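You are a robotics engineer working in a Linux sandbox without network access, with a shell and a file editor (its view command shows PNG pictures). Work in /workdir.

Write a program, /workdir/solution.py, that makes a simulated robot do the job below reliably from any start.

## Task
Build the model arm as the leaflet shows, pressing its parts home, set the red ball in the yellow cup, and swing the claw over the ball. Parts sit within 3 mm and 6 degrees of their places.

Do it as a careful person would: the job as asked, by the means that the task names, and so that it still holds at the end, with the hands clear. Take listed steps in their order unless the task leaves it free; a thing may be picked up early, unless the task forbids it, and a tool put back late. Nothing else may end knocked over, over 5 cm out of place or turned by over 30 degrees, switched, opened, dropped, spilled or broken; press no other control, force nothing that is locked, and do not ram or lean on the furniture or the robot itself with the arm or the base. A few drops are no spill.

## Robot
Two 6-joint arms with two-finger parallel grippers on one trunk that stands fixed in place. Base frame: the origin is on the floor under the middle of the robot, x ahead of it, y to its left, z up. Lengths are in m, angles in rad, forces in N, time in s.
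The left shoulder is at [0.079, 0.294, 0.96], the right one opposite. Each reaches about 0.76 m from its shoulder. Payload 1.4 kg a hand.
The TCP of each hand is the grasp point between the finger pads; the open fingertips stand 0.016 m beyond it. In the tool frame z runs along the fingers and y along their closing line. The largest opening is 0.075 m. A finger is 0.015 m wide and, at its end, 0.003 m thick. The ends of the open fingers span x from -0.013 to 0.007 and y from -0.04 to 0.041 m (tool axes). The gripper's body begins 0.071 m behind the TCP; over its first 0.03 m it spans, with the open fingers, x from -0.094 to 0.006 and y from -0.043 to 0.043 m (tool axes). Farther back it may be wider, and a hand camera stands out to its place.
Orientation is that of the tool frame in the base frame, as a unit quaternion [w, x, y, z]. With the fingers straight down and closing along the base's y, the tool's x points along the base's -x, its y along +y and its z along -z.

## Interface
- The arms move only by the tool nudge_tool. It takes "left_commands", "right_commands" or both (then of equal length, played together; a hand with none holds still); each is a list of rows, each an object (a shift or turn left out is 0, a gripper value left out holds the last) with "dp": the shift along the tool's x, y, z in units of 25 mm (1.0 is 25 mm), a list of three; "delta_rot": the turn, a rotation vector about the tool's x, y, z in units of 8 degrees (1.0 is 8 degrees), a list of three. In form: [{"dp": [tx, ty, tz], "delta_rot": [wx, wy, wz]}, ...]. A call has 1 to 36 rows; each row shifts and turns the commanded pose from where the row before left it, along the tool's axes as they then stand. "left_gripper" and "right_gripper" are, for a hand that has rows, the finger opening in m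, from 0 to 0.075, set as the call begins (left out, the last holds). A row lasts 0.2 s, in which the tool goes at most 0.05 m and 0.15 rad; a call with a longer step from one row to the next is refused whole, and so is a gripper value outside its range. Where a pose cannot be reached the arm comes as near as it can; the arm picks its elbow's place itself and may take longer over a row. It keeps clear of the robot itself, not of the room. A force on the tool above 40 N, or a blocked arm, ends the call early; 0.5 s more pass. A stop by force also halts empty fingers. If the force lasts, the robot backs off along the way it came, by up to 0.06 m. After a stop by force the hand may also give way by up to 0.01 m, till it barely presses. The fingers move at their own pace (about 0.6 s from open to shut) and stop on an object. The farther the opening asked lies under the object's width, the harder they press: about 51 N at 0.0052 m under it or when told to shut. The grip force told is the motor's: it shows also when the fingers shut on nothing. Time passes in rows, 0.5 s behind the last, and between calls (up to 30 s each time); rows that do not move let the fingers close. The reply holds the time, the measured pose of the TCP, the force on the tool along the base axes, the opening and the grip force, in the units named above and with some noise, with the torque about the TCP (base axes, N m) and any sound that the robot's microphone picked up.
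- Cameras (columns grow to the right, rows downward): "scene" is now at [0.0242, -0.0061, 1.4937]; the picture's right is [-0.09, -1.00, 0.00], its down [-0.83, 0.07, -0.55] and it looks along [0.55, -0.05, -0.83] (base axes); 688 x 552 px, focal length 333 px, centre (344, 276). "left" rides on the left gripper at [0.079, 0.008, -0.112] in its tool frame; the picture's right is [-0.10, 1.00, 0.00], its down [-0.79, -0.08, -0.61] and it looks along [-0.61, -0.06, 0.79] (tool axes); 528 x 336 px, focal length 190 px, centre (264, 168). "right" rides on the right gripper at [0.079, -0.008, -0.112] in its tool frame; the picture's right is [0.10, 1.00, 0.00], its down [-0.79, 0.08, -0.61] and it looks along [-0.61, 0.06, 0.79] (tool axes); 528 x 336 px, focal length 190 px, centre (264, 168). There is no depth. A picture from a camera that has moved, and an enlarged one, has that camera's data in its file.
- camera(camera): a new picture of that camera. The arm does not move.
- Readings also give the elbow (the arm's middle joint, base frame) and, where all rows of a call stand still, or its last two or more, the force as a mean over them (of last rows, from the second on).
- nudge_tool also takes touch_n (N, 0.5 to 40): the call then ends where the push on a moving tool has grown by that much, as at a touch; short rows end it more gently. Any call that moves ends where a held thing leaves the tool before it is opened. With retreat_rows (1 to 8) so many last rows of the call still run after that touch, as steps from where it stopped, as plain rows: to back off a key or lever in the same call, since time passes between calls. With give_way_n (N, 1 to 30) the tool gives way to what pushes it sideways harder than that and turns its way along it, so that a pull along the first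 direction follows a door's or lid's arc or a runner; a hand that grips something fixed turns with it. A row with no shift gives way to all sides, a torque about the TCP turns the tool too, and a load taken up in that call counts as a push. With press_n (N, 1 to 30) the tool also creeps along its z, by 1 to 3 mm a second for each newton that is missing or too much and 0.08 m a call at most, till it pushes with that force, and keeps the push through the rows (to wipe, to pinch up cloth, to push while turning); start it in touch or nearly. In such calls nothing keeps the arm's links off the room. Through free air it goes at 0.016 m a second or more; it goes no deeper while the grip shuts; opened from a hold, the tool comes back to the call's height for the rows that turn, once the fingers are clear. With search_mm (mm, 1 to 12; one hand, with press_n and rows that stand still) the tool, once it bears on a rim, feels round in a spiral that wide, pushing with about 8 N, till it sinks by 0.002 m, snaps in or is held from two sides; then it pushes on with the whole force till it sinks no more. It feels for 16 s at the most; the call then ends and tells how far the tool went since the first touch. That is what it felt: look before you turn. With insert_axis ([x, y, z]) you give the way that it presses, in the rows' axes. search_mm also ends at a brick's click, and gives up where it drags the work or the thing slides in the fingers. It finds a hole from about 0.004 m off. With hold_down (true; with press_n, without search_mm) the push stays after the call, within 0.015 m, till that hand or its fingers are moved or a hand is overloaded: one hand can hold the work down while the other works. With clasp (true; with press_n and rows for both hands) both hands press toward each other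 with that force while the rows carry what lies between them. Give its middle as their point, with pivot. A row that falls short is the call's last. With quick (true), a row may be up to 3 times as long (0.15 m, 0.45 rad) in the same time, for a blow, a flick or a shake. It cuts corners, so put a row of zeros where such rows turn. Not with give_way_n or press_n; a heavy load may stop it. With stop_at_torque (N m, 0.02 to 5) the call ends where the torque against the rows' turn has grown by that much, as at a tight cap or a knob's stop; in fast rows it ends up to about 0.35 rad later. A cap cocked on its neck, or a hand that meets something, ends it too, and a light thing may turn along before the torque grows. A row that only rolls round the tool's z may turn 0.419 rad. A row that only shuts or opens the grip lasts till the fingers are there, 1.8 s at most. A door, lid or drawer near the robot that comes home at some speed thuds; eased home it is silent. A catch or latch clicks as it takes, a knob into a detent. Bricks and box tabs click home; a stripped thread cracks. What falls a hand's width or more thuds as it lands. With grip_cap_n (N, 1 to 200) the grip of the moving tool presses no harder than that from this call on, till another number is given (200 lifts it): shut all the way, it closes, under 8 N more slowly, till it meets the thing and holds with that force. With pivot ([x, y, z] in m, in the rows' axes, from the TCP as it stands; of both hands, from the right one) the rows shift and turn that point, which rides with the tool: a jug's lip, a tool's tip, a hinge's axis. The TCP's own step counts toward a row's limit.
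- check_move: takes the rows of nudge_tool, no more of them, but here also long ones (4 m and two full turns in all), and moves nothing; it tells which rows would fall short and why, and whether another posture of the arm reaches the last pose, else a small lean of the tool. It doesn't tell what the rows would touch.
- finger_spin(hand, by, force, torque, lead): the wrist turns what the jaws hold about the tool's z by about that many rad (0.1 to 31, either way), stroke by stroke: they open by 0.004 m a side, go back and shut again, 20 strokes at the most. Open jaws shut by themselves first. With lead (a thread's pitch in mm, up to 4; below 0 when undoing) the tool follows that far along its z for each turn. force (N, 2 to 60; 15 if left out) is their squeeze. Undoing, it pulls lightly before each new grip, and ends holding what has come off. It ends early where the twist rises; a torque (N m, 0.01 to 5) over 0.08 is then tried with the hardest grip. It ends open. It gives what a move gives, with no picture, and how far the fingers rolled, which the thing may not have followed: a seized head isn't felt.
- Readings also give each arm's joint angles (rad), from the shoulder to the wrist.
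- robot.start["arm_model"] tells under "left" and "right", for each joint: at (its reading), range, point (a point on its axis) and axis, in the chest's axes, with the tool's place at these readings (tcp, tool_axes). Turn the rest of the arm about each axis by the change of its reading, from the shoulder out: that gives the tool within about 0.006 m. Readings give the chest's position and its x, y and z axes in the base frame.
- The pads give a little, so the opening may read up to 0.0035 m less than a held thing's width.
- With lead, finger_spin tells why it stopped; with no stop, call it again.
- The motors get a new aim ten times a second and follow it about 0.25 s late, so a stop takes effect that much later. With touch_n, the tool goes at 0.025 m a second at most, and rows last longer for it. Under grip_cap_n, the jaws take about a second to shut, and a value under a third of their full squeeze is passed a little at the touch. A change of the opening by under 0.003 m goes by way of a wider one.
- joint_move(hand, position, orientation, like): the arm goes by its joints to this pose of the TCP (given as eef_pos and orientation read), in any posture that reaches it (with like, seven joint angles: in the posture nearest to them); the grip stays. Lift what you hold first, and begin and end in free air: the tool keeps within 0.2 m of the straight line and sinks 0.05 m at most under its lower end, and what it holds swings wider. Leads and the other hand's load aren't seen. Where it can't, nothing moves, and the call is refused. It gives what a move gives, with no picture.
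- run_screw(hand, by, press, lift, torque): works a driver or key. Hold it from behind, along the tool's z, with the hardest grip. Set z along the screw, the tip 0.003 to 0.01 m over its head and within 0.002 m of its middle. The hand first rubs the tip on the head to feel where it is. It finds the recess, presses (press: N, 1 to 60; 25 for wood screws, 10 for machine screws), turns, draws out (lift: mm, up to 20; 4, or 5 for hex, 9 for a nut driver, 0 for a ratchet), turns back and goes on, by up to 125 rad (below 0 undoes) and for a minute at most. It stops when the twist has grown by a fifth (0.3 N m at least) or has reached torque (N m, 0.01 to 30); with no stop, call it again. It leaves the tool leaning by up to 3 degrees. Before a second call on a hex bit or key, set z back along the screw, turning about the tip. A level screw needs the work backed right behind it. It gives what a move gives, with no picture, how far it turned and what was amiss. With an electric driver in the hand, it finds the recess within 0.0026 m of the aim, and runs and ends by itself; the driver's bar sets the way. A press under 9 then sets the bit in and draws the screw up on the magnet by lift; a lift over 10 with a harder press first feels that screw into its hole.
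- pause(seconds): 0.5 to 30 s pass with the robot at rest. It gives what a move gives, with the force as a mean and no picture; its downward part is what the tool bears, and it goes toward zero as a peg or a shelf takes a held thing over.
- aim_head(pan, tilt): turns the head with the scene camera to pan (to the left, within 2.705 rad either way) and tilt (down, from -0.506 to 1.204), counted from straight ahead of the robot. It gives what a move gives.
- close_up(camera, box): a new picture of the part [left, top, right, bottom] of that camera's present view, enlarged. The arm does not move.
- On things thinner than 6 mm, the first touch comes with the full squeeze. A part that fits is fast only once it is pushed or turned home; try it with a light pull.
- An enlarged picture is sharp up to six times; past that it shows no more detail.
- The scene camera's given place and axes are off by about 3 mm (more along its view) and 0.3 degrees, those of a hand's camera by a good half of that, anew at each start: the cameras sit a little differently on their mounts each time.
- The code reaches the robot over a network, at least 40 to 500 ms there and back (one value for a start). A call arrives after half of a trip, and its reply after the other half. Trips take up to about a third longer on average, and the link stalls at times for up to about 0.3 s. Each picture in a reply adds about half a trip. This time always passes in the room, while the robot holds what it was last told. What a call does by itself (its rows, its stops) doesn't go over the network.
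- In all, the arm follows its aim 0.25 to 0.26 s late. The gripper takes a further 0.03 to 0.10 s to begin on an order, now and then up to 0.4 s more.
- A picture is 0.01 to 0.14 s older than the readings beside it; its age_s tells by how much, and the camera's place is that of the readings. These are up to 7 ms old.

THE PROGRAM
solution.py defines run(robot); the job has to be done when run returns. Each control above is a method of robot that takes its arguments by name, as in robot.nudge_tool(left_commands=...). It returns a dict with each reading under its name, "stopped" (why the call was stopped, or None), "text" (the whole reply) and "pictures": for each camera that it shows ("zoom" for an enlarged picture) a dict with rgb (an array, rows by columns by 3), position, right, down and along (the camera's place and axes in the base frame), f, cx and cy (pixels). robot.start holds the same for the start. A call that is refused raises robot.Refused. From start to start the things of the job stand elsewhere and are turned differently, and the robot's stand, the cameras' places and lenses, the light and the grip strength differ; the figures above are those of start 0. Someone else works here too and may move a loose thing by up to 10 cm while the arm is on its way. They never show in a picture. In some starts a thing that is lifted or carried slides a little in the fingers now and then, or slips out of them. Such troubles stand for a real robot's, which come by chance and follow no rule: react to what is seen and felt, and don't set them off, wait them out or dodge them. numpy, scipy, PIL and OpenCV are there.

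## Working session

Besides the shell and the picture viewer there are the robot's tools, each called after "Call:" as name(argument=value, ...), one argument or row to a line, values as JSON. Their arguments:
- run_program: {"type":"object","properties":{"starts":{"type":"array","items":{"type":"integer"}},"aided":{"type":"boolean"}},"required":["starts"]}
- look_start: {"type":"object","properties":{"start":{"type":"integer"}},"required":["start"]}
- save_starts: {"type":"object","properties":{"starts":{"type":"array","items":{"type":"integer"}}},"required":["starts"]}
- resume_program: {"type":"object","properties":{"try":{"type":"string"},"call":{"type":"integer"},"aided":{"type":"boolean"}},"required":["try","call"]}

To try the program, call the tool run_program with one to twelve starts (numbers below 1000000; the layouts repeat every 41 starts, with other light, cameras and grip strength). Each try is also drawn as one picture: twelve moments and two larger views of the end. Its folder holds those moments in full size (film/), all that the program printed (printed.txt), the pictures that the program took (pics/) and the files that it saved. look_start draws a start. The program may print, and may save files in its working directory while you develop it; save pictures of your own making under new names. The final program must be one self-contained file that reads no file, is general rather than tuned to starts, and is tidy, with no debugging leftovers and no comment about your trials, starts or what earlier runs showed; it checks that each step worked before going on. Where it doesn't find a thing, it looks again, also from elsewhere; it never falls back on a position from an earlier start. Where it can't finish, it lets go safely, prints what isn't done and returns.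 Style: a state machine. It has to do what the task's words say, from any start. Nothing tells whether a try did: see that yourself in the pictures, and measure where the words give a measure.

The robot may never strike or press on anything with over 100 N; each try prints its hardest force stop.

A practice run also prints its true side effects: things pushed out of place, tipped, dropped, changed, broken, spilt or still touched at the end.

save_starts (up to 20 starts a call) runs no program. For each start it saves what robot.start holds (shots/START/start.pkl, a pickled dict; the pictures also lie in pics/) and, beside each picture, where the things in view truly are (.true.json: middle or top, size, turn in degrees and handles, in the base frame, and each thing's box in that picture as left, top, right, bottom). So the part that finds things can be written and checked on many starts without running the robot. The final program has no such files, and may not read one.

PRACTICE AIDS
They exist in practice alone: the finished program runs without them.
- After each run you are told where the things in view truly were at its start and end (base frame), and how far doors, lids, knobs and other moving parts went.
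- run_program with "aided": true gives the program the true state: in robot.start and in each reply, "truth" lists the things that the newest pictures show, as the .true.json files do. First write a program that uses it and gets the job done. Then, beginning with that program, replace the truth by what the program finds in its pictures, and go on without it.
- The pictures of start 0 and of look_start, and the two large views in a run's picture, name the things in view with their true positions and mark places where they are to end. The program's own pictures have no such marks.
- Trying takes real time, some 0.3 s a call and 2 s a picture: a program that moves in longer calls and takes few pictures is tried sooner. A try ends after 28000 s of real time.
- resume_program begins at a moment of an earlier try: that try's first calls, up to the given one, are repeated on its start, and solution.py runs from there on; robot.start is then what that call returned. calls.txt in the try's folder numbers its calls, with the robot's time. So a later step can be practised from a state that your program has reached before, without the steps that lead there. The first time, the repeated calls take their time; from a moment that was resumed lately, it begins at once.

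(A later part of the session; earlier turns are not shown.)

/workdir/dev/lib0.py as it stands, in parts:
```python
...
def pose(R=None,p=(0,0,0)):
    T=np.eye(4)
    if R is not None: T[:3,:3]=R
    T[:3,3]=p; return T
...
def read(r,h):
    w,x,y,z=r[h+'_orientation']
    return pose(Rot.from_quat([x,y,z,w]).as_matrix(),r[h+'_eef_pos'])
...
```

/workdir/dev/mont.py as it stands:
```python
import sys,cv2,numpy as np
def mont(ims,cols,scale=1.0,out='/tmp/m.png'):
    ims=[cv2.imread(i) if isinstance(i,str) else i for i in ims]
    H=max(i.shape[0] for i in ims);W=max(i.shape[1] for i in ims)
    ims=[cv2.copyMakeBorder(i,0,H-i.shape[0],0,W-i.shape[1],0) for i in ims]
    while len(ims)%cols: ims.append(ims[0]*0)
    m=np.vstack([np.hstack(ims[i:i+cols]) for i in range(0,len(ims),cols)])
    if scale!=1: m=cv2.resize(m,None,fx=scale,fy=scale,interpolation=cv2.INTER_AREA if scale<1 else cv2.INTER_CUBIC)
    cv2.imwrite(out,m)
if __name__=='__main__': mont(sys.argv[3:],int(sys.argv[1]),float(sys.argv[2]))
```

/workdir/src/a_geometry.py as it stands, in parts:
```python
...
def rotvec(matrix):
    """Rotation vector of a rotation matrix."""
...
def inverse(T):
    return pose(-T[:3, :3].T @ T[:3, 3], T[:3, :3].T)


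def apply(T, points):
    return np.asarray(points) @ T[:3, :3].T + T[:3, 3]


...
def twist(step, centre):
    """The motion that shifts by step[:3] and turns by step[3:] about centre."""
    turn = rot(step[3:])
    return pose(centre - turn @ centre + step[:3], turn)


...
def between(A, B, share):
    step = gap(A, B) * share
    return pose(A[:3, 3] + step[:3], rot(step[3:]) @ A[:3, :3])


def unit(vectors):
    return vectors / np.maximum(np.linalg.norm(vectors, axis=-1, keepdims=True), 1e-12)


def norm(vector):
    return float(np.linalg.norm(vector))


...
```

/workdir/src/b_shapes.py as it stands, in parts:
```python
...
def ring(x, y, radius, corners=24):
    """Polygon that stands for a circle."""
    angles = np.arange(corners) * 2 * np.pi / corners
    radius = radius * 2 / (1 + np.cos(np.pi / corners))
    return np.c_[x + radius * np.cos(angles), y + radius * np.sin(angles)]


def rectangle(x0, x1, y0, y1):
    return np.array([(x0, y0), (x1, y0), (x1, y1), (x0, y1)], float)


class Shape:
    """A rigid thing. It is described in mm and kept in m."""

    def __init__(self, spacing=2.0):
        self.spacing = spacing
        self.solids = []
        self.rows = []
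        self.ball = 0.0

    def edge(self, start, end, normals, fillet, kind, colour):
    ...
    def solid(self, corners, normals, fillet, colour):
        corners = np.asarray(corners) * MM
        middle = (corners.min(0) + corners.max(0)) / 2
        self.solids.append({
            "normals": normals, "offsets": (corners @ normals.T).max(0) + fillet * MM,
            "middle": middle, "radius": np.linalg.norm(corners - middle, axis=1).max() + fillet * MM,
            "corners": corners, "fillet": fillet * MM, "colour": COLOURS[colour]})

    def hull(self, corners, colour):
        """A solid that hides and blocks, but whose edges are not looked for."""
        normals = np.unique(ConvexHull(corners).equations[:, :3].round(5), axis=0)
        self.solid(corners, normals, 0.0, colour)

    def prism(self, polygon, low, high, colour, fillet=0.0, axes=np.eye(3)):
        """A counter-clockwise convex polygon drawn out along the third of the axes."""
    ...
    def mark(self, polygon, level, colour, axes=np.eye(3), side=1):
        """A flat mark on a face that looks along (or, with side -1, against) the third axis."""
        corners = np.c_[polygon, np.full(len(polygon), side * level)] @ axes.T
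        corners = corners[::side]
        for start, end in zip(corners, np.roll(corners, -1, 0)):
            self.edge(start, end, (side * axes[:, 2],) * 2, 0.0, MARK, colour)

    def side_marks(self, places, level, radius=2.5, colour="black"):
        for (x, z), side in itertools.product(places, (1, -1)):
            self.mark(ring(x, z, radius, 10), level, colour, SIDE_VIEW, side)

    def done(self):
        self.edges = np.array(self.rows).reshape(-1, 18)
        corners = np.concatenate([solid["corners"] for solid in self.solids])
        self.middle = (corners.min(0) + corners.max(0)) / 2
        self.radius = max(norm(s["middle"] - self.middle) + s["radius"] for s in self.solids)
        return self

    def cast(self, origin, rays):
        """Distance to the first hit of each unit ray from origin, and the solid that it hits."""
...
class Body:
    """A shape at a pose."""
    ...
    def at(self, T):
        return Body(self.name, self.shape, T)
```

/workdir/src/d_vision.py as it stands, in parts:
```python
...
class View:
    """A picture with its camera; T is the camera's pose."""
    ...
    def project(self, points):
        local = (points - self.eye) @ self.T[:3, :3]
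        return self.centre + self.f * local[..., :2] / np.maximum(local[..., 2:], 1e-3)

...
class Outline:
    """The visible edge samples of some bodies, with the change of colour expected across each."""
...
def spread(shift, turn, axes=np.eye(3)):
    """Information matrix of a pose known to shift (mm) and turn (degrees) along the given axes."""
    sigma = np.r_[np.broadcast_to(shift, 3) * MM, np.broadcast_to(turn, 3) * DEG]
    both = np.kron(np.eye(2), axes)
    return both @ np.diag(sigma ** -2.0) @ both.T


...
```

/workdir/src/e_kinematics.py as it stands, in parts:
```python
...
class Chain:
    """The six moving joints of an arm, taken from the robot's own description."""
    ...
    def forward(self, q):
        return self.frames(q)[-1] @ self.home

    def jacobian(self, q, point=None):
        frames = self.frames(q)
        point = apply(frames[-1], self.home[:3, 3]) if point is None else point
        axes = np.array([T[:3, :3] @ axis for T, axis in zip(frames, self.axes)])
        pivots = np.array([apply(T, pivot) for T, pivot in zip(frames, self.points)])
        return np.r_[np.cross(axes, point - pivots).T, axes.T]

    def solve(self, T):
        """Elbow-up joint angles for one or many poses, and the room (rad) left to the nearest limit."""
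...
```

View /tmp/m.png

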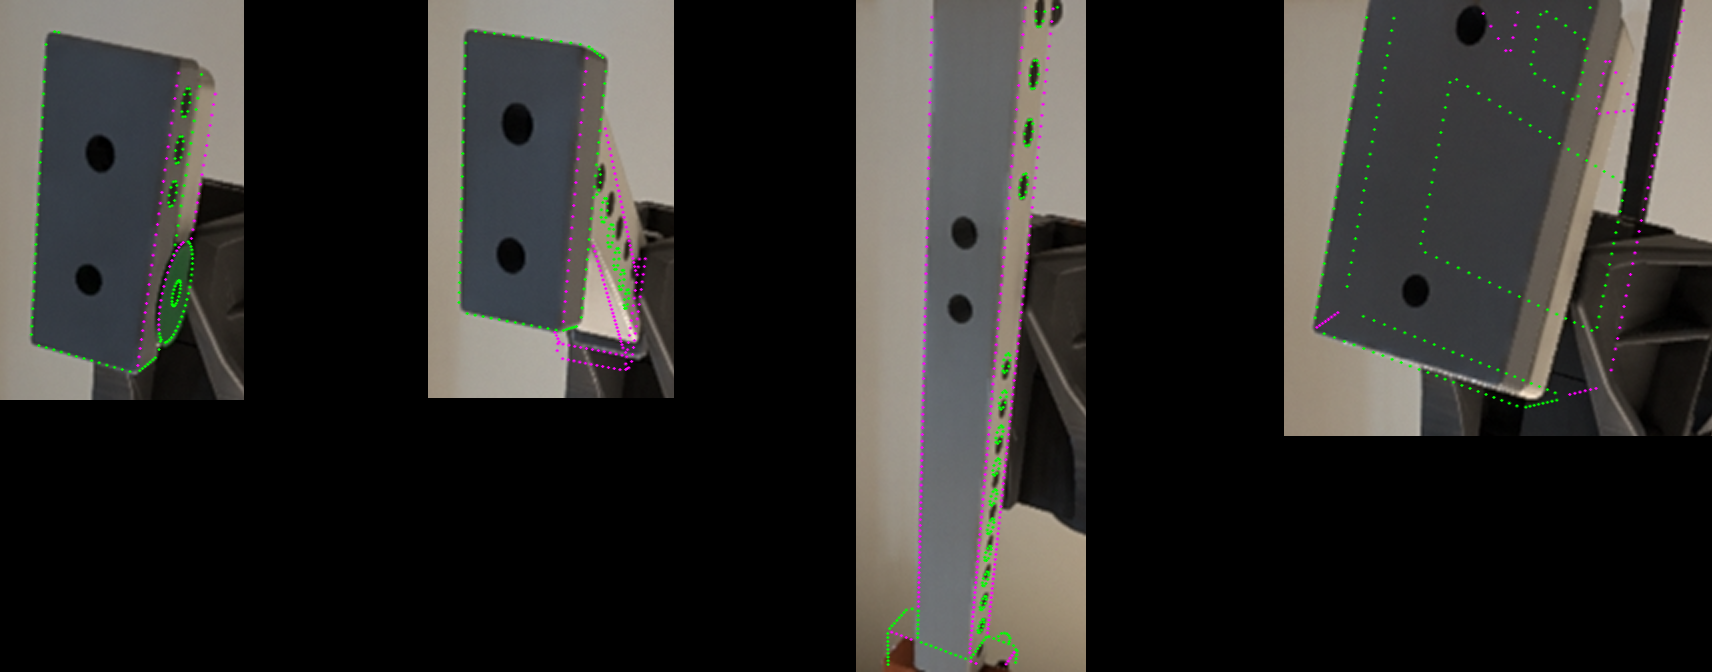

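```bash
cd /workdir
cat > src/c_parts.py <<'E'
# ---------------------------------------------------------------------------------------------
# The kit. Each part has its origin under the middle of its holes, and x along the boom.
# ---------------------------------------------------------------------------------------------

PEG_HEIGHT = 10 * MM
FLAT_VIEW = np.array([EY, EZ, EX]).T
JAW_OUTSIDE = [(9, 15), (26, 7), (38, -20), (24, -50)]
JAW_INSIDE = [(9, 2.5), (20, -3), (26, -22), (20, -48)]


def motor(hub):
    shape = Shape()
    shape.box(-30, 30, -14, 14, 0, 15.3, "grey", 1.2)
    shape.box(-29, 29, -13.5, 13.5, 14.3, 32, "white", 3.7)
    shape.prism(ring(15, 18, 11.5), -15, 15, hub, 0.3, SIDE_VIEW)
    shape.side_marks([(15, 18)], 15, 3, "dot")
    shape.side_marks([(x, 6.8) for x in (-23, -15, -7)], 14)
    for x in (-11, 11) if hub == "orange" else ():
        shape.peg(x, 0, 32)
    return shape.done()


def controller():
    shape = Shape()
    shape.box(-24, 24, -38, 38, 0, 16.1, "grey", 1.2)
    shape.box(-24, 24, -38, 38, 16.1, 32, "white", 2.8)
    shape.mark(rectangle(-17.8, 17.8, 3.5, 29.7), 32, "grey")
    shape.mark(rectangle(-4.8, 4.8, -13.8, -4.2), 32, "orange")
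    shape.mark(rectangle(-4.8, 4.8, -23.8, -18.9), 32, "grey")
    shape.mark([(8.8, -13.8), (16.9, -9), (8.8, -4.2)], 32, "silver")
    shape.mark([(-8.8, -4.2), (-16.9, -9), (-8.8, -13.8)], 32, "silver")
    return shape.done()


def strut():
    shape = Shape()
    shape.box(-24, 24, -12, 12, 0, 13, "grey", 1)
    shape.box(9, 41, -11, 11, 67.5, 75, "silver", 1)
    shape.prism([(-21.5, 10), (0.3, 10), (36.7, 68), (14.7, 68)], -10, 10, "white", 0, SIDE_VIEW)
    shape.side_marks([(-4.1 + 5.05 * i, 20.2 + 8.1 * i) for i in range(6)], 10)
    shape.peg(17, 0, 75)
    shape.peg(33, 0, 75)
    return shape.done()


def boom():
    shape = Shape()
    shape.box(-66, 122, -10, 10, 0, 15, "white", 0.6)
    shape.box(122, 148, -22, 22, 0, 15, "orange", 0.8)
    shape.side_marks([(x, 7.5) for x in range(-58, 120, 10) if abs(x) > 13], 10)
    shape.peg(-50, 0, 15, 29)
    shape.peg(8, 0, 15)
    shape.peg(32, 0, 15)
    for x, y in itertools.product((129, 141), (-13, 13)):
        shape.peg(x, y, 15, radius=2.25)
    return shape.done()


def cup():
    shape = Shape()
    shape.prism(ring(0, 0, 20, 36), 0, 20, "yellow", 0.5)
    shape.mark(ring(0, 0, 15, 36), 20, "amber")
    return shape.done()


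def weight():
    shape = Shape()
    shape.prism(ring(0, 0, 15, 36), 0, 11, "steel", 0.5)
    shape.mark(ring(0, 0, 4, 16), 11, "grey")
    return shape.done()


def jaw():
    shape = Shape()
    shape.box(-12, 12, -10, 8, 0, 16, "silver", 0.8)
    for i in range(3):
        shape.prism([JAW_OUTSIDE[i], JAW_INSIDE[i], JAW_INSIDE[i + 1], JAW_OUTSIDE[i + 1]], -6, 6,
                    "silver", 0, FLAT_VIEW)
    return shape.done()


def ball():
    shape = Shape()
    shape.ball = 26 * MM
    shape.solid([(0, 0, 26)], unit(np.array([p for p in itertools.product((-1, -0.4, 0, 0.4, 1), repeat=3)
                                             if np.abs(p).max() == 1])), 26, "red")
    return shape.done()


def base():
    shape = Shape(3)
    shape.box(-150, 150, -80, 80, 0, 16, "slate", 1.5)
    for x, y in itertools.product(range(-140, 141, 10), (-74.4, 74.4)):
        shape.mark(ring(x, y, 2, 8), 16, "black")
    for x, y in ((-119, 24), (-119, -24), (8, -50), (48, -50)):
        shape.peg(x, y, 16)
    shape.peg(115, 0, 16, 7.6, 4.8)
    shape.prism(ring(-45, 0, 35, 36), 16, 22.5, "black")
    return shape.done()


def turntable():
    shape = Shape()
    shape.prism(ring(0, 0, 33, 48), -5.2, 0, "silver", 0.6)
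    shape.peg(-16, 0, 0)
    shape.peg(16, 0, 0)
    shape.mark([(21.2, -6.3), (31.4, 0), (21.2, 6.3)], 0, "orange")
    return shape.done()


def board():
    """The parts board, with its origin on its floor."""
    shape = Shape(4)
    shape.box(-191, 191, -96, 96, -5, 0, "beige")
    for side in (-1, 1):
        shape.box(-188, 188, side * 97.5 - 2.5, side * 97.5 + 2.5, -5, 4, "beige", 1.5)
        shape.box(side * 192.5 - 2.5, side * 192.5 + 2.5, -93, 93, -5, 4, "beige", 1.5)
    shape.box(139, 165, 14, 58, 0, 52, "beige", 0.6)
    for x, y in itertools.product((146, 158), (23, 49)):
        shape.peg(x, y, 52, radius=2.25)
    return shape.done()


def finger():
    """The finger on the tool's +y side, with its pad in the plane y = 0."""
    shape = Shape(3)
    sections = [(16, -4, 3, 3), (0, -12, 4, 6), (-22, -28, 5, 11), (-45, -54, 6, 18), (-60, -86, 6, 23),
                (-71, -88, 6, 24)]
    for pair in zip(sections, sections[1:]):
        shape.hull([(x, y, z) for z, back, front, thick in pair for x in (back, front) for y in (0, thick)],
                   "black")
    return shape.done()


def palm():
    """The gripper's body, its camera and the wrist, in the tool frame."""
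    shape = Shape(6)
    for box in ((-94, 6, -45, 45, -92, -71), (-95, -14, -31, 31, -135, -92), (-80, -8, -36, 36, -205, -135),
                (-14, 80, -12, 12, -130, -118), (64, 102, -22, 22, -140, -104)):
        shape.hull(list(itertools.product(box[:2], box[2:4], box[4:])), "black")
    return shape.done()
E
cat > dev/vis.py <<'E'
import sys,json,pickle,glob,os,time
for f in sorted(glob.glob('/workdir/src/[a-y]_*.py')): exec(compile(open(f).read(),f,'exec'))
sys.path.insert(0,'/workdir/dev')
from mont import mont
np.set_printoptions(precision=2,suppress=True,linewidth=200)
def load(fn):
    p=json.load(open(fn+'.json')); p['rgb']=cv2.imread(fn+'.png')[:,:,::-1].copy(); return View(p)
def draw(v,bodies,others=(),s=2,crop=None,im=None):
    o=Outline(v,bodies,others,most=4000)
    im=cv2.resize(v.rgb[:,:,::-1],None,fx=s,fy=s,interpolation=cv2.INTER_CUBIC if s>=1 else cv2.INTER_AREA)
    for p,sg in zip(o.pixels,o.signed): cv2.circle(im,tuple(np.round(((p+.5)*s-.5)*16).astype(int)),14,(0,255,0) if sg else (255,0,255),-1,cv2.LINE_AA,4)
    if crop and len(o):
        a=np.maximum((o.pixels.min(0)-crop)*s,0).astype(int); b=((o.pixels.max(0)+crop)*s).astype(int); im=im[a[1]:b[1],a[0]:b[0]]
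    return im
def sil(v,bodies,im,s=1):
    W,H=v.size; g=np.stack(np.meshgrid(np.arange(W),np.arange(H)),-1).reshape(-1,2).astype(float)
    o=v.cast(bodies,g)[2].reshape(H,W)
    for i in range(len(bodies)):
        for c in cv2.findContours((o==i).astype(np.uint8),cv2.RETR_LIST,1)[0]: cv2.polylines(im,[((c+.5)*s).astype(np.int32)],True,(0,255,255),1)
    return im
def mosaic(run):
    vs=[load(f[:-4]) for f in sorted(glob.glob(run+'/pics/*zoom.png'))[:8]]
    c=np.max([v.centre for v in vs],0); off=[np.rint(c-v.centre).astype(int) for v in vs]
    size=np.max(off,0)+vs[0].size; im=np.zeros((size[1],size[0],3),np.uint8)
    for v,o in zip(vs,off): im[o[1]:o[1]+v.size[1],o[0]:o[0]+v.size[0]]=v.rgb
    v=vs[0]; v.rgb=im; v.centre=c; v.size=size; return v
def truth(run):
    seen={}
    for tr in pickle.load(open(run+'/truth.pkl','rb')):
        for t in tr:
            if 'key' not in t['name']: seen[(t['name'],tuple(t['centre']))]=t
    return list(seen.values())
def rd(r,h):
    from scipy.spatial.transform import Rotation
    w,x,y,z=r[h+'_orientation']; return pose(r[h+'_eef_pos'],Rotation.from_quat([x,y,z,w]).as_matrix())
E
cat > /tmp/g.py <<'E'
exec(open('dev/vis.py').read())
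log=pickle.load(open('runs/011_start0/log.pkl','rb'))
F=finger();Pm=palm();ims=[]
def grip(T,w): return [Body('f',F,T@pose((0,w/2,0))),Body('f',F,T@pose((0,-w/2,0),np.diag([1,-1,1]))),Body('p',Pm,T)]
for i in (1,5,9,3,11,15):
    p=log[i]; v=View(p); T=rd(p['r'],'left'); w=p['r']['left_width']
    if p['cam']=='scene':
        dark=cv2.GaussianBlur((v.rgb.mean(2)<115).astype(np.float32),(0,0),2)
        g=np.stack(np.meshgrid(np.arange(0,688,8),np.arange(0,552,8)),-1).reshape(-1,2).astype(float); d=dark[::8,::8].ravel()
        from scipy.optimize import minimize
        def cost(x):
            o=v.cast(grip(twist(x*[MM,MM,MM,DEG/4,DEG/4,DEG/4],T[:3,3])@T,w)[:2],g)[2]>=0; return -(d[o]-.75).sum()+.02*x@x
        x=minimize(cost,np.zeros(6),method='Powell',options=dict(maxfev=500)).x; print(x); T=twist(x*[MM,MM,MM,DEG/4,DEG/4,DEG/4],T[:3,3])@T
    ims.append(sil(v,grip(T,w),np.clip(v.rgb[:,:,::-1]*1.3,0,255).astype(np.uint8).copy()))
mont(ims[:3],3); a=cv2.imread('/tmp/m.png'); mont(ims[3:],3,688/528); b=cv2.imread('/tmp/m.png'); cv2.imwrite('/tmp/m.png',cv2.resize(np.vstack([a,b]),None,fx=.85,fy=.85,interpolation=cv2.INTER_AREA))
E
python3 /tmp/g.py
```

```text
[  0.92  -0.79  -0.     0.    -0.08 -12.68]
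[-1.5  -0.   -0.16 -0.18  0.14 -0.01]
[ 0.6  -0.   -0.    0.9   0.   -1.14]
```

View /tmp/m.png

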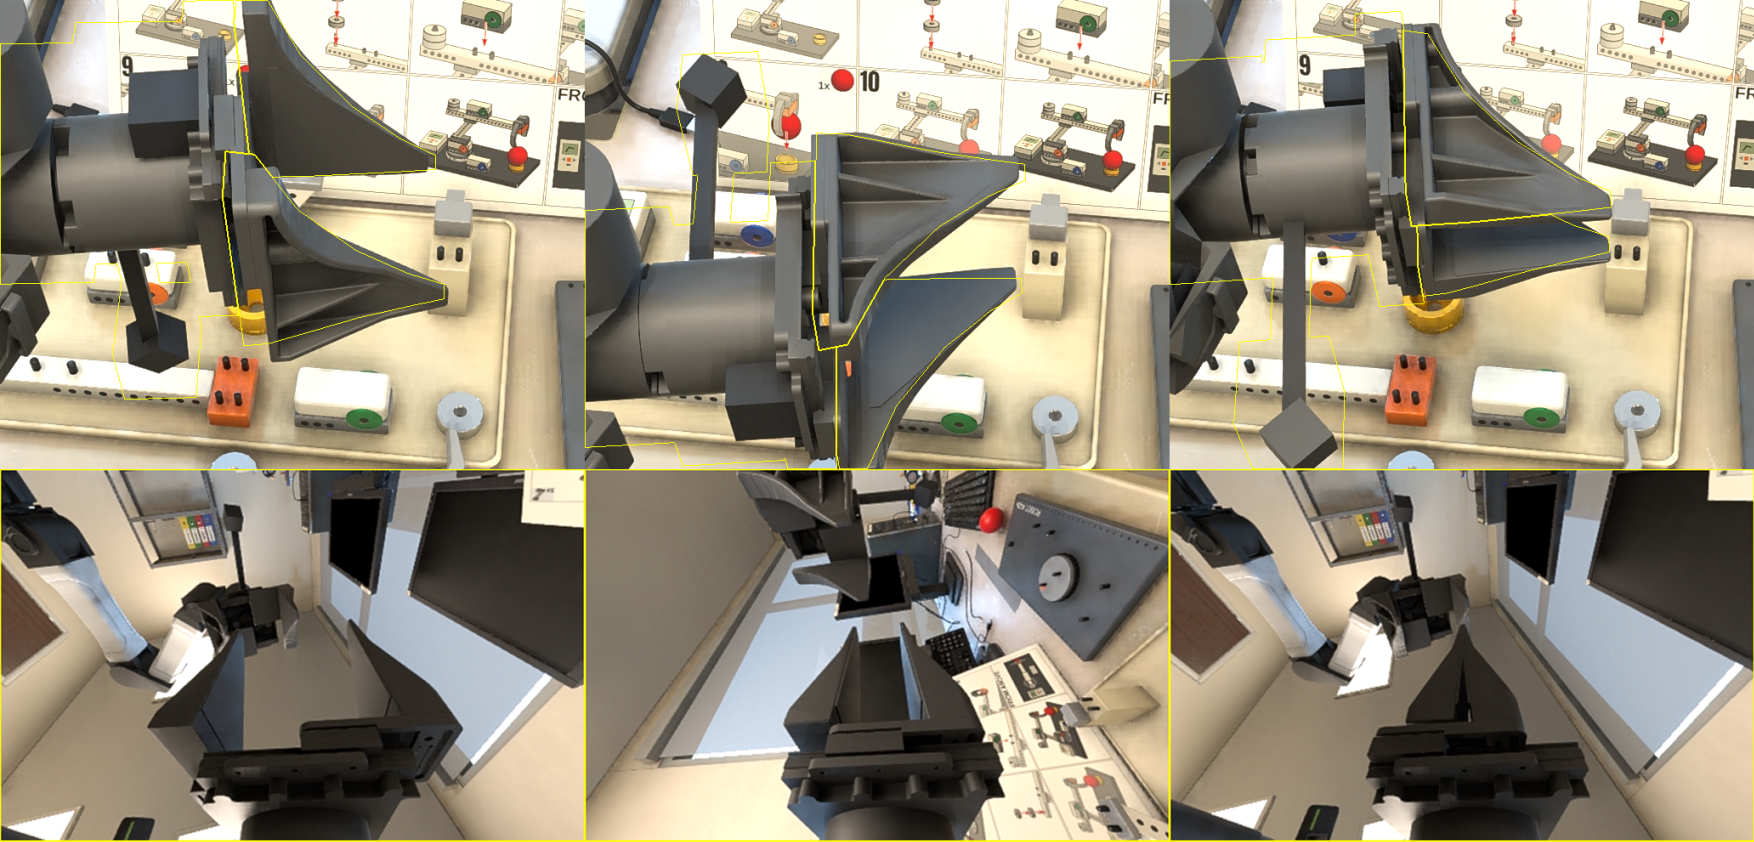

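```bash
cd /workdir && cat > /tmp/g.py <<'E'
exec(open('dev/vis.py').read())
log=pickle.load(open('runs/011_start0/log.pkl','rb'))
from scipy.optimize import least_squares
for i in (3,11,15):
    p=log[i]; v=View(p); T=rd(p['r'],'left'); print(p['r']['left_width'],(inverse(T)@v.T)[:3,3]*1000)
F=finger();ims=[]
def grip(T,w): return [Body('f',F,T@pose((0,w/2,0))),Body('f',F,T@pose((0,-w/2,0),np.diag([1,-1,1])))]
for i in (3,11,15,17,18):
    p=log[i]; v=View(p); T=rd(p['r'],'left'); w=p['r']['left_width']; s=3 if i<16 else 1.5
    im=cv2.resize(np.clip(v.rgb[:,:,::-1]*1.6,0,255).astype(np.uint8),None,fx=s,fy=s,interpolation=cv2.INTER_CUBIC)
    for b in grip(T,w):
        for so in F.solids:
            px=v.project(apply(b.T,so['corners'])); cv2.polylines(im,[cv2.convexHull(((px+.5)*s).astype(np.int32))],True,(0,255,255),1)
    ims.append(im[330:830,380:1180] if i<16 else im)
mont(ims[:4],2)
E
python3 /tmp/g.py
```

```text
0.075 [  79.1     7.67 -113.42]
0.0299 [  78.91    7.88 -113.62]
0.0 [  79.12    7.7  -113.23]
```

View /tmp/m.png

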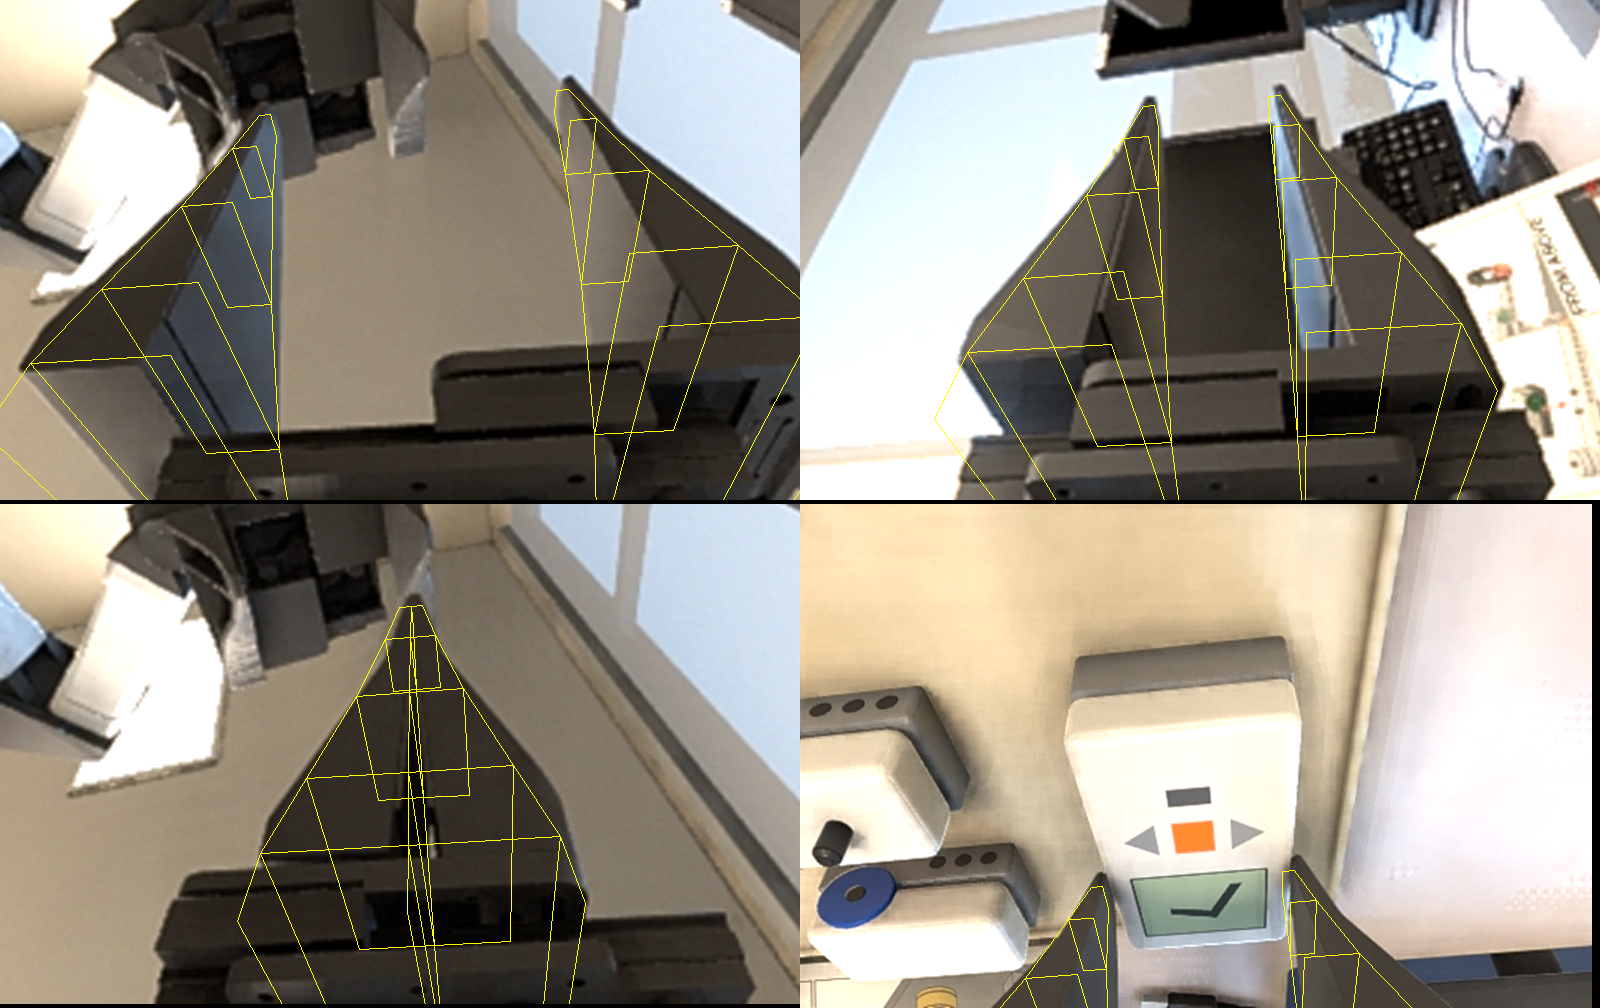

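```bash
cd /workdir && python3 - <<'E'
import re
s=open('src/c_parts.py').read()
s=s[:s.index('def finger():')]+'''def finger():
    """The finger on the tool's +y side, with its pad in the plane y = 0."""
    shape = Shape(3)
    sections = [(16, -4, 4.5, 3), (0, -13, 6, 6), (-22, -29, 7, 12), (-45, -55, 7, 20), (-59, -86, 7, 25),
                (-71, -88, 7, 25)]
    for pair in zip(sections, sections[1:]):
        shape.hull([(x, y, z) for z, back, front, thick in pair for x in (back, front) for y in (0, thick)],
                   "black")
    return shape.done()


def blocks(*boxes):
    shape = Shape()
    for box in boxes:
        shape.hull(list(itertools.product(box[:2], box[2:4], box[4:])), "black")
    return shape.done()


FINGER = finger()
PALM = blocks((-94, 6, -48, 48, -92, -64), (-88, -14, -31, 31, -135, -92), (-80, -8, -36, 36, -205, -135))
CAMERA = blocks((-14, 80, -12, 12, -130, -116), (66, 100, -22, 22, -138, -104))


def gripper(T, opening):
    """The bodies of a gripper; the last one is its camera."""
    return [Body("finger", FINGER, T @ pose(EY * opening / 2)),
            Body("finger", FINGER, T @ pose(-EY * opening / 2, np.diag([1.0, -1, 1]))),
            Body("palm", PALM, T), Body("camera", CAMERA, T)]
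'''
open('src/c_parts.py','w').write(s)
s=open('src/b_shapes.py').read()
s=s.replace('''        self.radius = max(norm(s["middle"] - self.middle) + s["radius"] for s in self.solids)
        return self
''','''        self.radius = max(norm(s["middle"] - self.middle) + s["radius"] for s in self.solids)
        self.skin = np.concatenate([skin_of(solid) for solid in self.solids])
        return self
''')
s=s.replace('''class Shape:
''','''def skin_of(solid):
    """Points along the edges of a solid, each with the radius that it stands for."""
    corners = solid["corners"]
    touches = corners @ solid["normals"].T > solid["offsets"] - solid["fillet"] - 1e-6
    if len(corners) > 16:
        points = corners[::3] if solid["radius"] > 12 * MM else corners[::6]
    else:
        points, step = [corners], np.clip(solid["radius"] / 5, 4 * MM, 12 * MM)
        for i, j in zip(*np.nonzero(np.triu(touches.astype(int) @ touches.T >= 2, 1))):
            points.append(np.linspace(corners[i], corners[j], int(norm(corners[i] - corners[j]) / step) + 2)[1:-1])
        points = np.concatenate(points)
    return np.c_[points, np.full(len(points), solid["fillet"])]


class Shape:
''')
open('src/b_shapes.py','w').write(s)
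E
cat > src/f_arm.py <<'E'
# ---------------------------------------------------------------------------------------------
# One arm: soft joints with friction, whose true angles differ from their readings
# ---------------------------------------------------------------------------------------------

class Trouble(Exception):
    """A step did not go as expected; the text says what was seen or felt."""


class Arm:
    STIFFNESS = np.array([80, 80, 80, 10, 10, 10.0])
    LASTING_ERROR = np.array([0.8, 1.0, 1.0, 2.0, 2.0, 2.0]) * DEG
    PASSING_ERROR = np.array([0.3, 0.4, 0.5, 1.0, 1.0, 1.0]) * DEG
    PLAY = np.array([1.5, 1.0, 1.0, 3.0, 3.0, 3.0]) * 1e-3

    def __init__(self, robot, hand):
        self.robot, self.hand = robot, hand
        self.chain = Chain(robot.start, hand)
        self.error = np.zeros(12)
        self.doubt = np.diag(np.r_[self.LASTING_ERROR, self.PASSING_ERROR] ** 2)
        self.sag = np.array([0, -6, 0, 0, 0, 0]) * 1e-3
        self.band = np.array([6.5, 26, 17, 20, 20, 15]) * 1e-3
        self.read = None
        self.take(robot.start)
        self.aim = self.read.copy()
        self.load, self.grip = None, None

    def take(self, reply):
        """Note the readings of a reply. The passing part of the joint error fades with the way gone."""
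        w, *axis = reply[self.hand + "_orientation"]
        turn = rot(unit(np.array(axis, float)) * 2 * np.arctan2(norm(axis), w))
        read = self.chain.solve(pose(reply[self.hand + "_eef_pos"], turn))[0]
        if self.read is not None:
            way = norm(read - self.read)
            keep = np.repeat([1.0, np.exp(-way)], 6)
            fresh = (1 - keep[6:] ** 2) * self.PASSING_ERROR ** 2 + min(way / 0.02, 1) * self.PLAY ** 2
            self.error = keep * self.error
            self.doubt = keep[:, None] * self.doubt * keep + np.diag(np.r_[np.zeros(6), fresh])
        self.read, self.reply = read, reply
        self.opening = reply[self.hand + "_width"]

    @property
    def offset(self):
        return self.error[:6] + self.error[6:]

    @property
    def q(self):
        return self.read + self.offset

    @property
    def T(self):
        return self.chain.forward(self.q)

    @property
    def held(self):
        return self.load.at(self.T @ self.grip)

    def sensitivity(self, point):
        return np.tile(self.chain.jacobian(self.q, point), 2)

    def scatter(self, point):
        """Covariance of the hand's pose, as a twist about point."""
        slope = self.sensitivity(point)
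        return slope @ self.doubt @ slope.T + np.linalg.inv(spread(0.2, 0.05))

    def correct(self, point, step, covariance):
        """Take in that the hand was seen displaced by a twist about point."""
        scatter = self.scatter(point)
        gain = self.doubt @ self.sensitivity(point).T @ np.linalg.inv(scatter)
        self.error = self.error + gain @ step
        self.doubt = self.doubt - gain @ (scatter - covariance) @ gain.T

    def picture(self, box):
        reply = self.robot.close_up(camera=self.hand, box=[float(edge) for edge in box])
        self.take(reply)
        view = View(reply["pictures"]["zoom"])
        view.mount = inverse(self.chain.forward(self.read)) @ view.T
        view.T = self.T @ view.mount
        return view

    def send(self, aims, opening=None, **options):
        """Play the poses of these joint aims, one row each."""
        rows, last = [], self.chain.forward(self.aim)
        for aim in aims:
            start, end = last, self.chain.forward(aim)
            step = gap(start, end)
            count = int(max(norm(step[:3]) / 0.045, norm(step[3:]) / 0.14)) + 1
            for share in np.arange(1, count + 1) / count:
                here = between(start, end, share)
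                local = inverse(last) @ here
                rows.append({"dp": (local[:3, 3] / 0.025).tolist(),
                             "delta_rot": (rotvec(local[:3, :3]) / (8 * DEG)).tolist()})
                last = here
        if opening is not None:
            options[self.hand + "_gripper"] = float(np.clip(opening, 0, 0.075))
        self.aim = aims[-1]
        for first in range(0, len(rows), 36):
            self.take(self.robot.nudge_tool(**{self.hand + "_commands": rows[first:first + 36]}, **options))
            if self.reply["stopped"]:
                self.aim = self.read + self.sag
                break
        return self.reply["stopped"]

    def bounded(self, aim):
        """The aim, drawn back to where the arm can follow it."""
        aim = np.clip(aim, self.chain.limits[:, 0] + 0.01, self.chain.limits[:, 1] - 0.01)
        aim[2] = max(aim[2], 0.42)
        return aim

    def follow(self, path, opening=None, torque=np.zeros(6), free=True):
        """Go through true joint angles, leading each joint by its friction."""
        begin = last = self.read
        side = np.clip((self.aim - self.read - self.sag) / self.band, -1, 1)
        run, aims = np.zeros(6), []
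        for goal in np.array(path) - self.offset:
            move = goal - last
            run = np.where(run * move > 0, run + move, move)
            side = np.where(move == 0, 0, np.clip(side + move / 0.001, -1, 1))
            aims.append(self.bounded(goal + self.sag + self.band * side + torque / self.STIFFNESS))
            last = goal
        stopped = self.send(aims + aims[-1:], opening)
        if stopped:
            raise Trouble(f"the {self.hand} arm was stopped: {stopped}")
        if free:
            slid = (np.abs(side) == 1) & (np.abs(self.read - begin) > 0.004) & (np.abs(run) > 0.004)
            self.sag += slid * 0.7 * (self.aim - self.read - self.sag - self.band * side)

    def line(self, goal, speed=0.012):
        """Joint angles along the straight line to a pose."""
        start = self.T
        step = gap(start, goal)
        count = int(max(norm(step[:3]) / speed, norm(step[3:]) / (6 * speed))) + 1
        path, room = self.chain.solve(np.array([between(start, goal, (i + 1) / count) for i in range(count)]))
        if room[-1] < -0.02:
            raise Trouble(f"the {self.hand} arm cannot reach that far")
        return path

    def go(self, goal, speed=0.012, opening=None):
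        self.follow(self.line(goal, speed), opening)

    def trim(self, goal, point, within, tries=4):
        """Bring a point that rides with the tool to where the goal pose has it.

        Shoulder and elbow move in jerks, so small errors are left to the other joints.
        """
        local = apply(inverse(self.T), point)
        for _ in range(tries):
            here = apply(self.T, local)
            miss = np.r_[apply(goal, local) - here, gap(self.T, goal)[3:]] / within
            if np.abs(miss).max() < 1:
                return True
            slope = self.chain.jacobian(self.q, here) / within[:, None]
            best = None
            for shoulder, elbow in itertools.product((False, True), repeat=2):
                used = np.array([True, shoulder, elbow, True, True, True])
                move = np.zeros(6)
                move[used] = np.linalg.lstsq(slope[:, used], miss, rcond=None)[0]
                jerks = np.array([0, shoulder, elbow, 0, 0, 0]) * np.where(np.abs(move) < 0.012, 0.008, 0.002)
                cost = ((miss - slope @ move) ** 2).sum() + 0.1 * ((slope * jerks) ** 2).sum()
                if best is None or cost < best[0]:
                    best = (cost, move)
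            self.follow([self.q + np.where(np.abs(best[1]) < 0.0005, 0, best[1])])
        return False

    def set_fingers(self, opening, **options):
        self.send([self.bounded(self.read + self.sag)] * 4, opening, **options)

    def jump(self, q):
        """Go by the joints through free air, which also tells exactly what the arm is aiming at."""
        T = self.chain.forward(q)
        turn = rotvec(T[:3, :3])
        orientation = np.r_[np.cos(norm(turn) / 2), unit(turn) * np.sin(norm(turn) / 2)]
        self.take(self.robot.joint_move(hand=self.hand, position=T[:3, 3].tolist(), orientation=orientation.tolist()))
        self.aim = np.array(q, float)
E
python3 - <<'E'
exec(open('/workdir/dev/vis.py').read())
for f in (finger,jaw,boom,strut,base,board,cup,ball,lambda:motor('orange')): s=f(); print(len(s.skin),len(s.solids),max(len(x['offsets']) for x in s.solids),end=' | ')
print(len(PALM.skin),len(CAMERA.skin))
st=pickle.load(open('/workdir/shots/0/start.pkl','rb')); C=Chain(st,'left'); print(C.limits, np.arctan2(C.forearm[0],C.forearm[2]))
print(C.solve(pose([.2,.6,.97],np.diag([-1.,1,-1]))), Chain(st,'right').solve(pose([.2,-.6,.97],np.diag([-1.,1,-1]))))
print(st['text'][:1500])
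E
grep -n -i "found no way" -r runs/011_start0/calls.txt | head -3; sed -n 40,56p runs/011_start0/calls.txt
```

```text
264 5 6 | 208 4 6 | 172 9 50 | 188 5 50 | 204 7 50 | 680 10 50 | 24 1 38 | 1 1 98 | 136 5 50 | 228 128
[[-2.58  3.02]
 [-1.54  2.06]
 [ 0.03  3.05]
 [-1.54  1.54]
 [ 0.03  3.11]
 [-2.06  2.06]] -0.239834349779543
(array([-1.02,  0.31,  1.51,  1.33,  1.57, -1.02]), array(0.21)) (array([-1.02,  0.31,  1.51,  1.33,  1.57, -1.02]), array(0.21))
time: 0.0
left_eef_pos: [0.3494, 0.1874, 0.9621]
left_orientation: [0.006, 0.007, 1.0, -0.001]
left_force: [-1.1, 0.5, -0.3]
left_ft_torque: [0.01, -0.03, -0.01]
left_width: 0.075
left_grasp_force: 0.1
left_joint angles: [0.328, 0.297, 0.0, 1.552, 1.281, 1.573, 0.314]
left_elbow: [0.1517, 0.2696, 1.2117]
right_eef_pos: [0.3219, -0.0958, 0.963]
right_orientation: [0.011, -0.009, 1.0, -0.002]
right_force: [-0.1, 0.4, -0.5]
right_ft_torque: [-0.02, -0.02, 0.01]
right_width: 0.075
right_grasp_force: 0.1
right_joint angles: [0.597, 0.356, 0.0, 1.468, 1.302, 1.585, 0.579]
right_elbow: [0.1528, -0.2387, 1.2058]
chest position: [0.0, 0.0002, 0.9598]
chest axes: [[1.0, -0.0002, 0.0], [0.0002, 1.0, 0.0], [0.0, 0.0, 1.0]]
head pan, tilt: [-0.087, 0.988]
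40 40.1 s nudge_tool
41 41.7 s nudge_tool
42 43.0 s joint_move
43 44.6 s nudge_tool
44 44.8 s close_up
45 47.0 s nudge_tool
46 48.7 s nudge_tool
47 48.9 s close_up
48 50.6 s nudge_tool
49 50.8 s close_up
50 52.2 s joint_move
51 53.8 s nudge_tool
52 54.0 s close_up
53 56.2 s nudge_tool
54 57.9 s nudge_tool
55 58.1 s close_up
56 59.7 s nudge_tool
```

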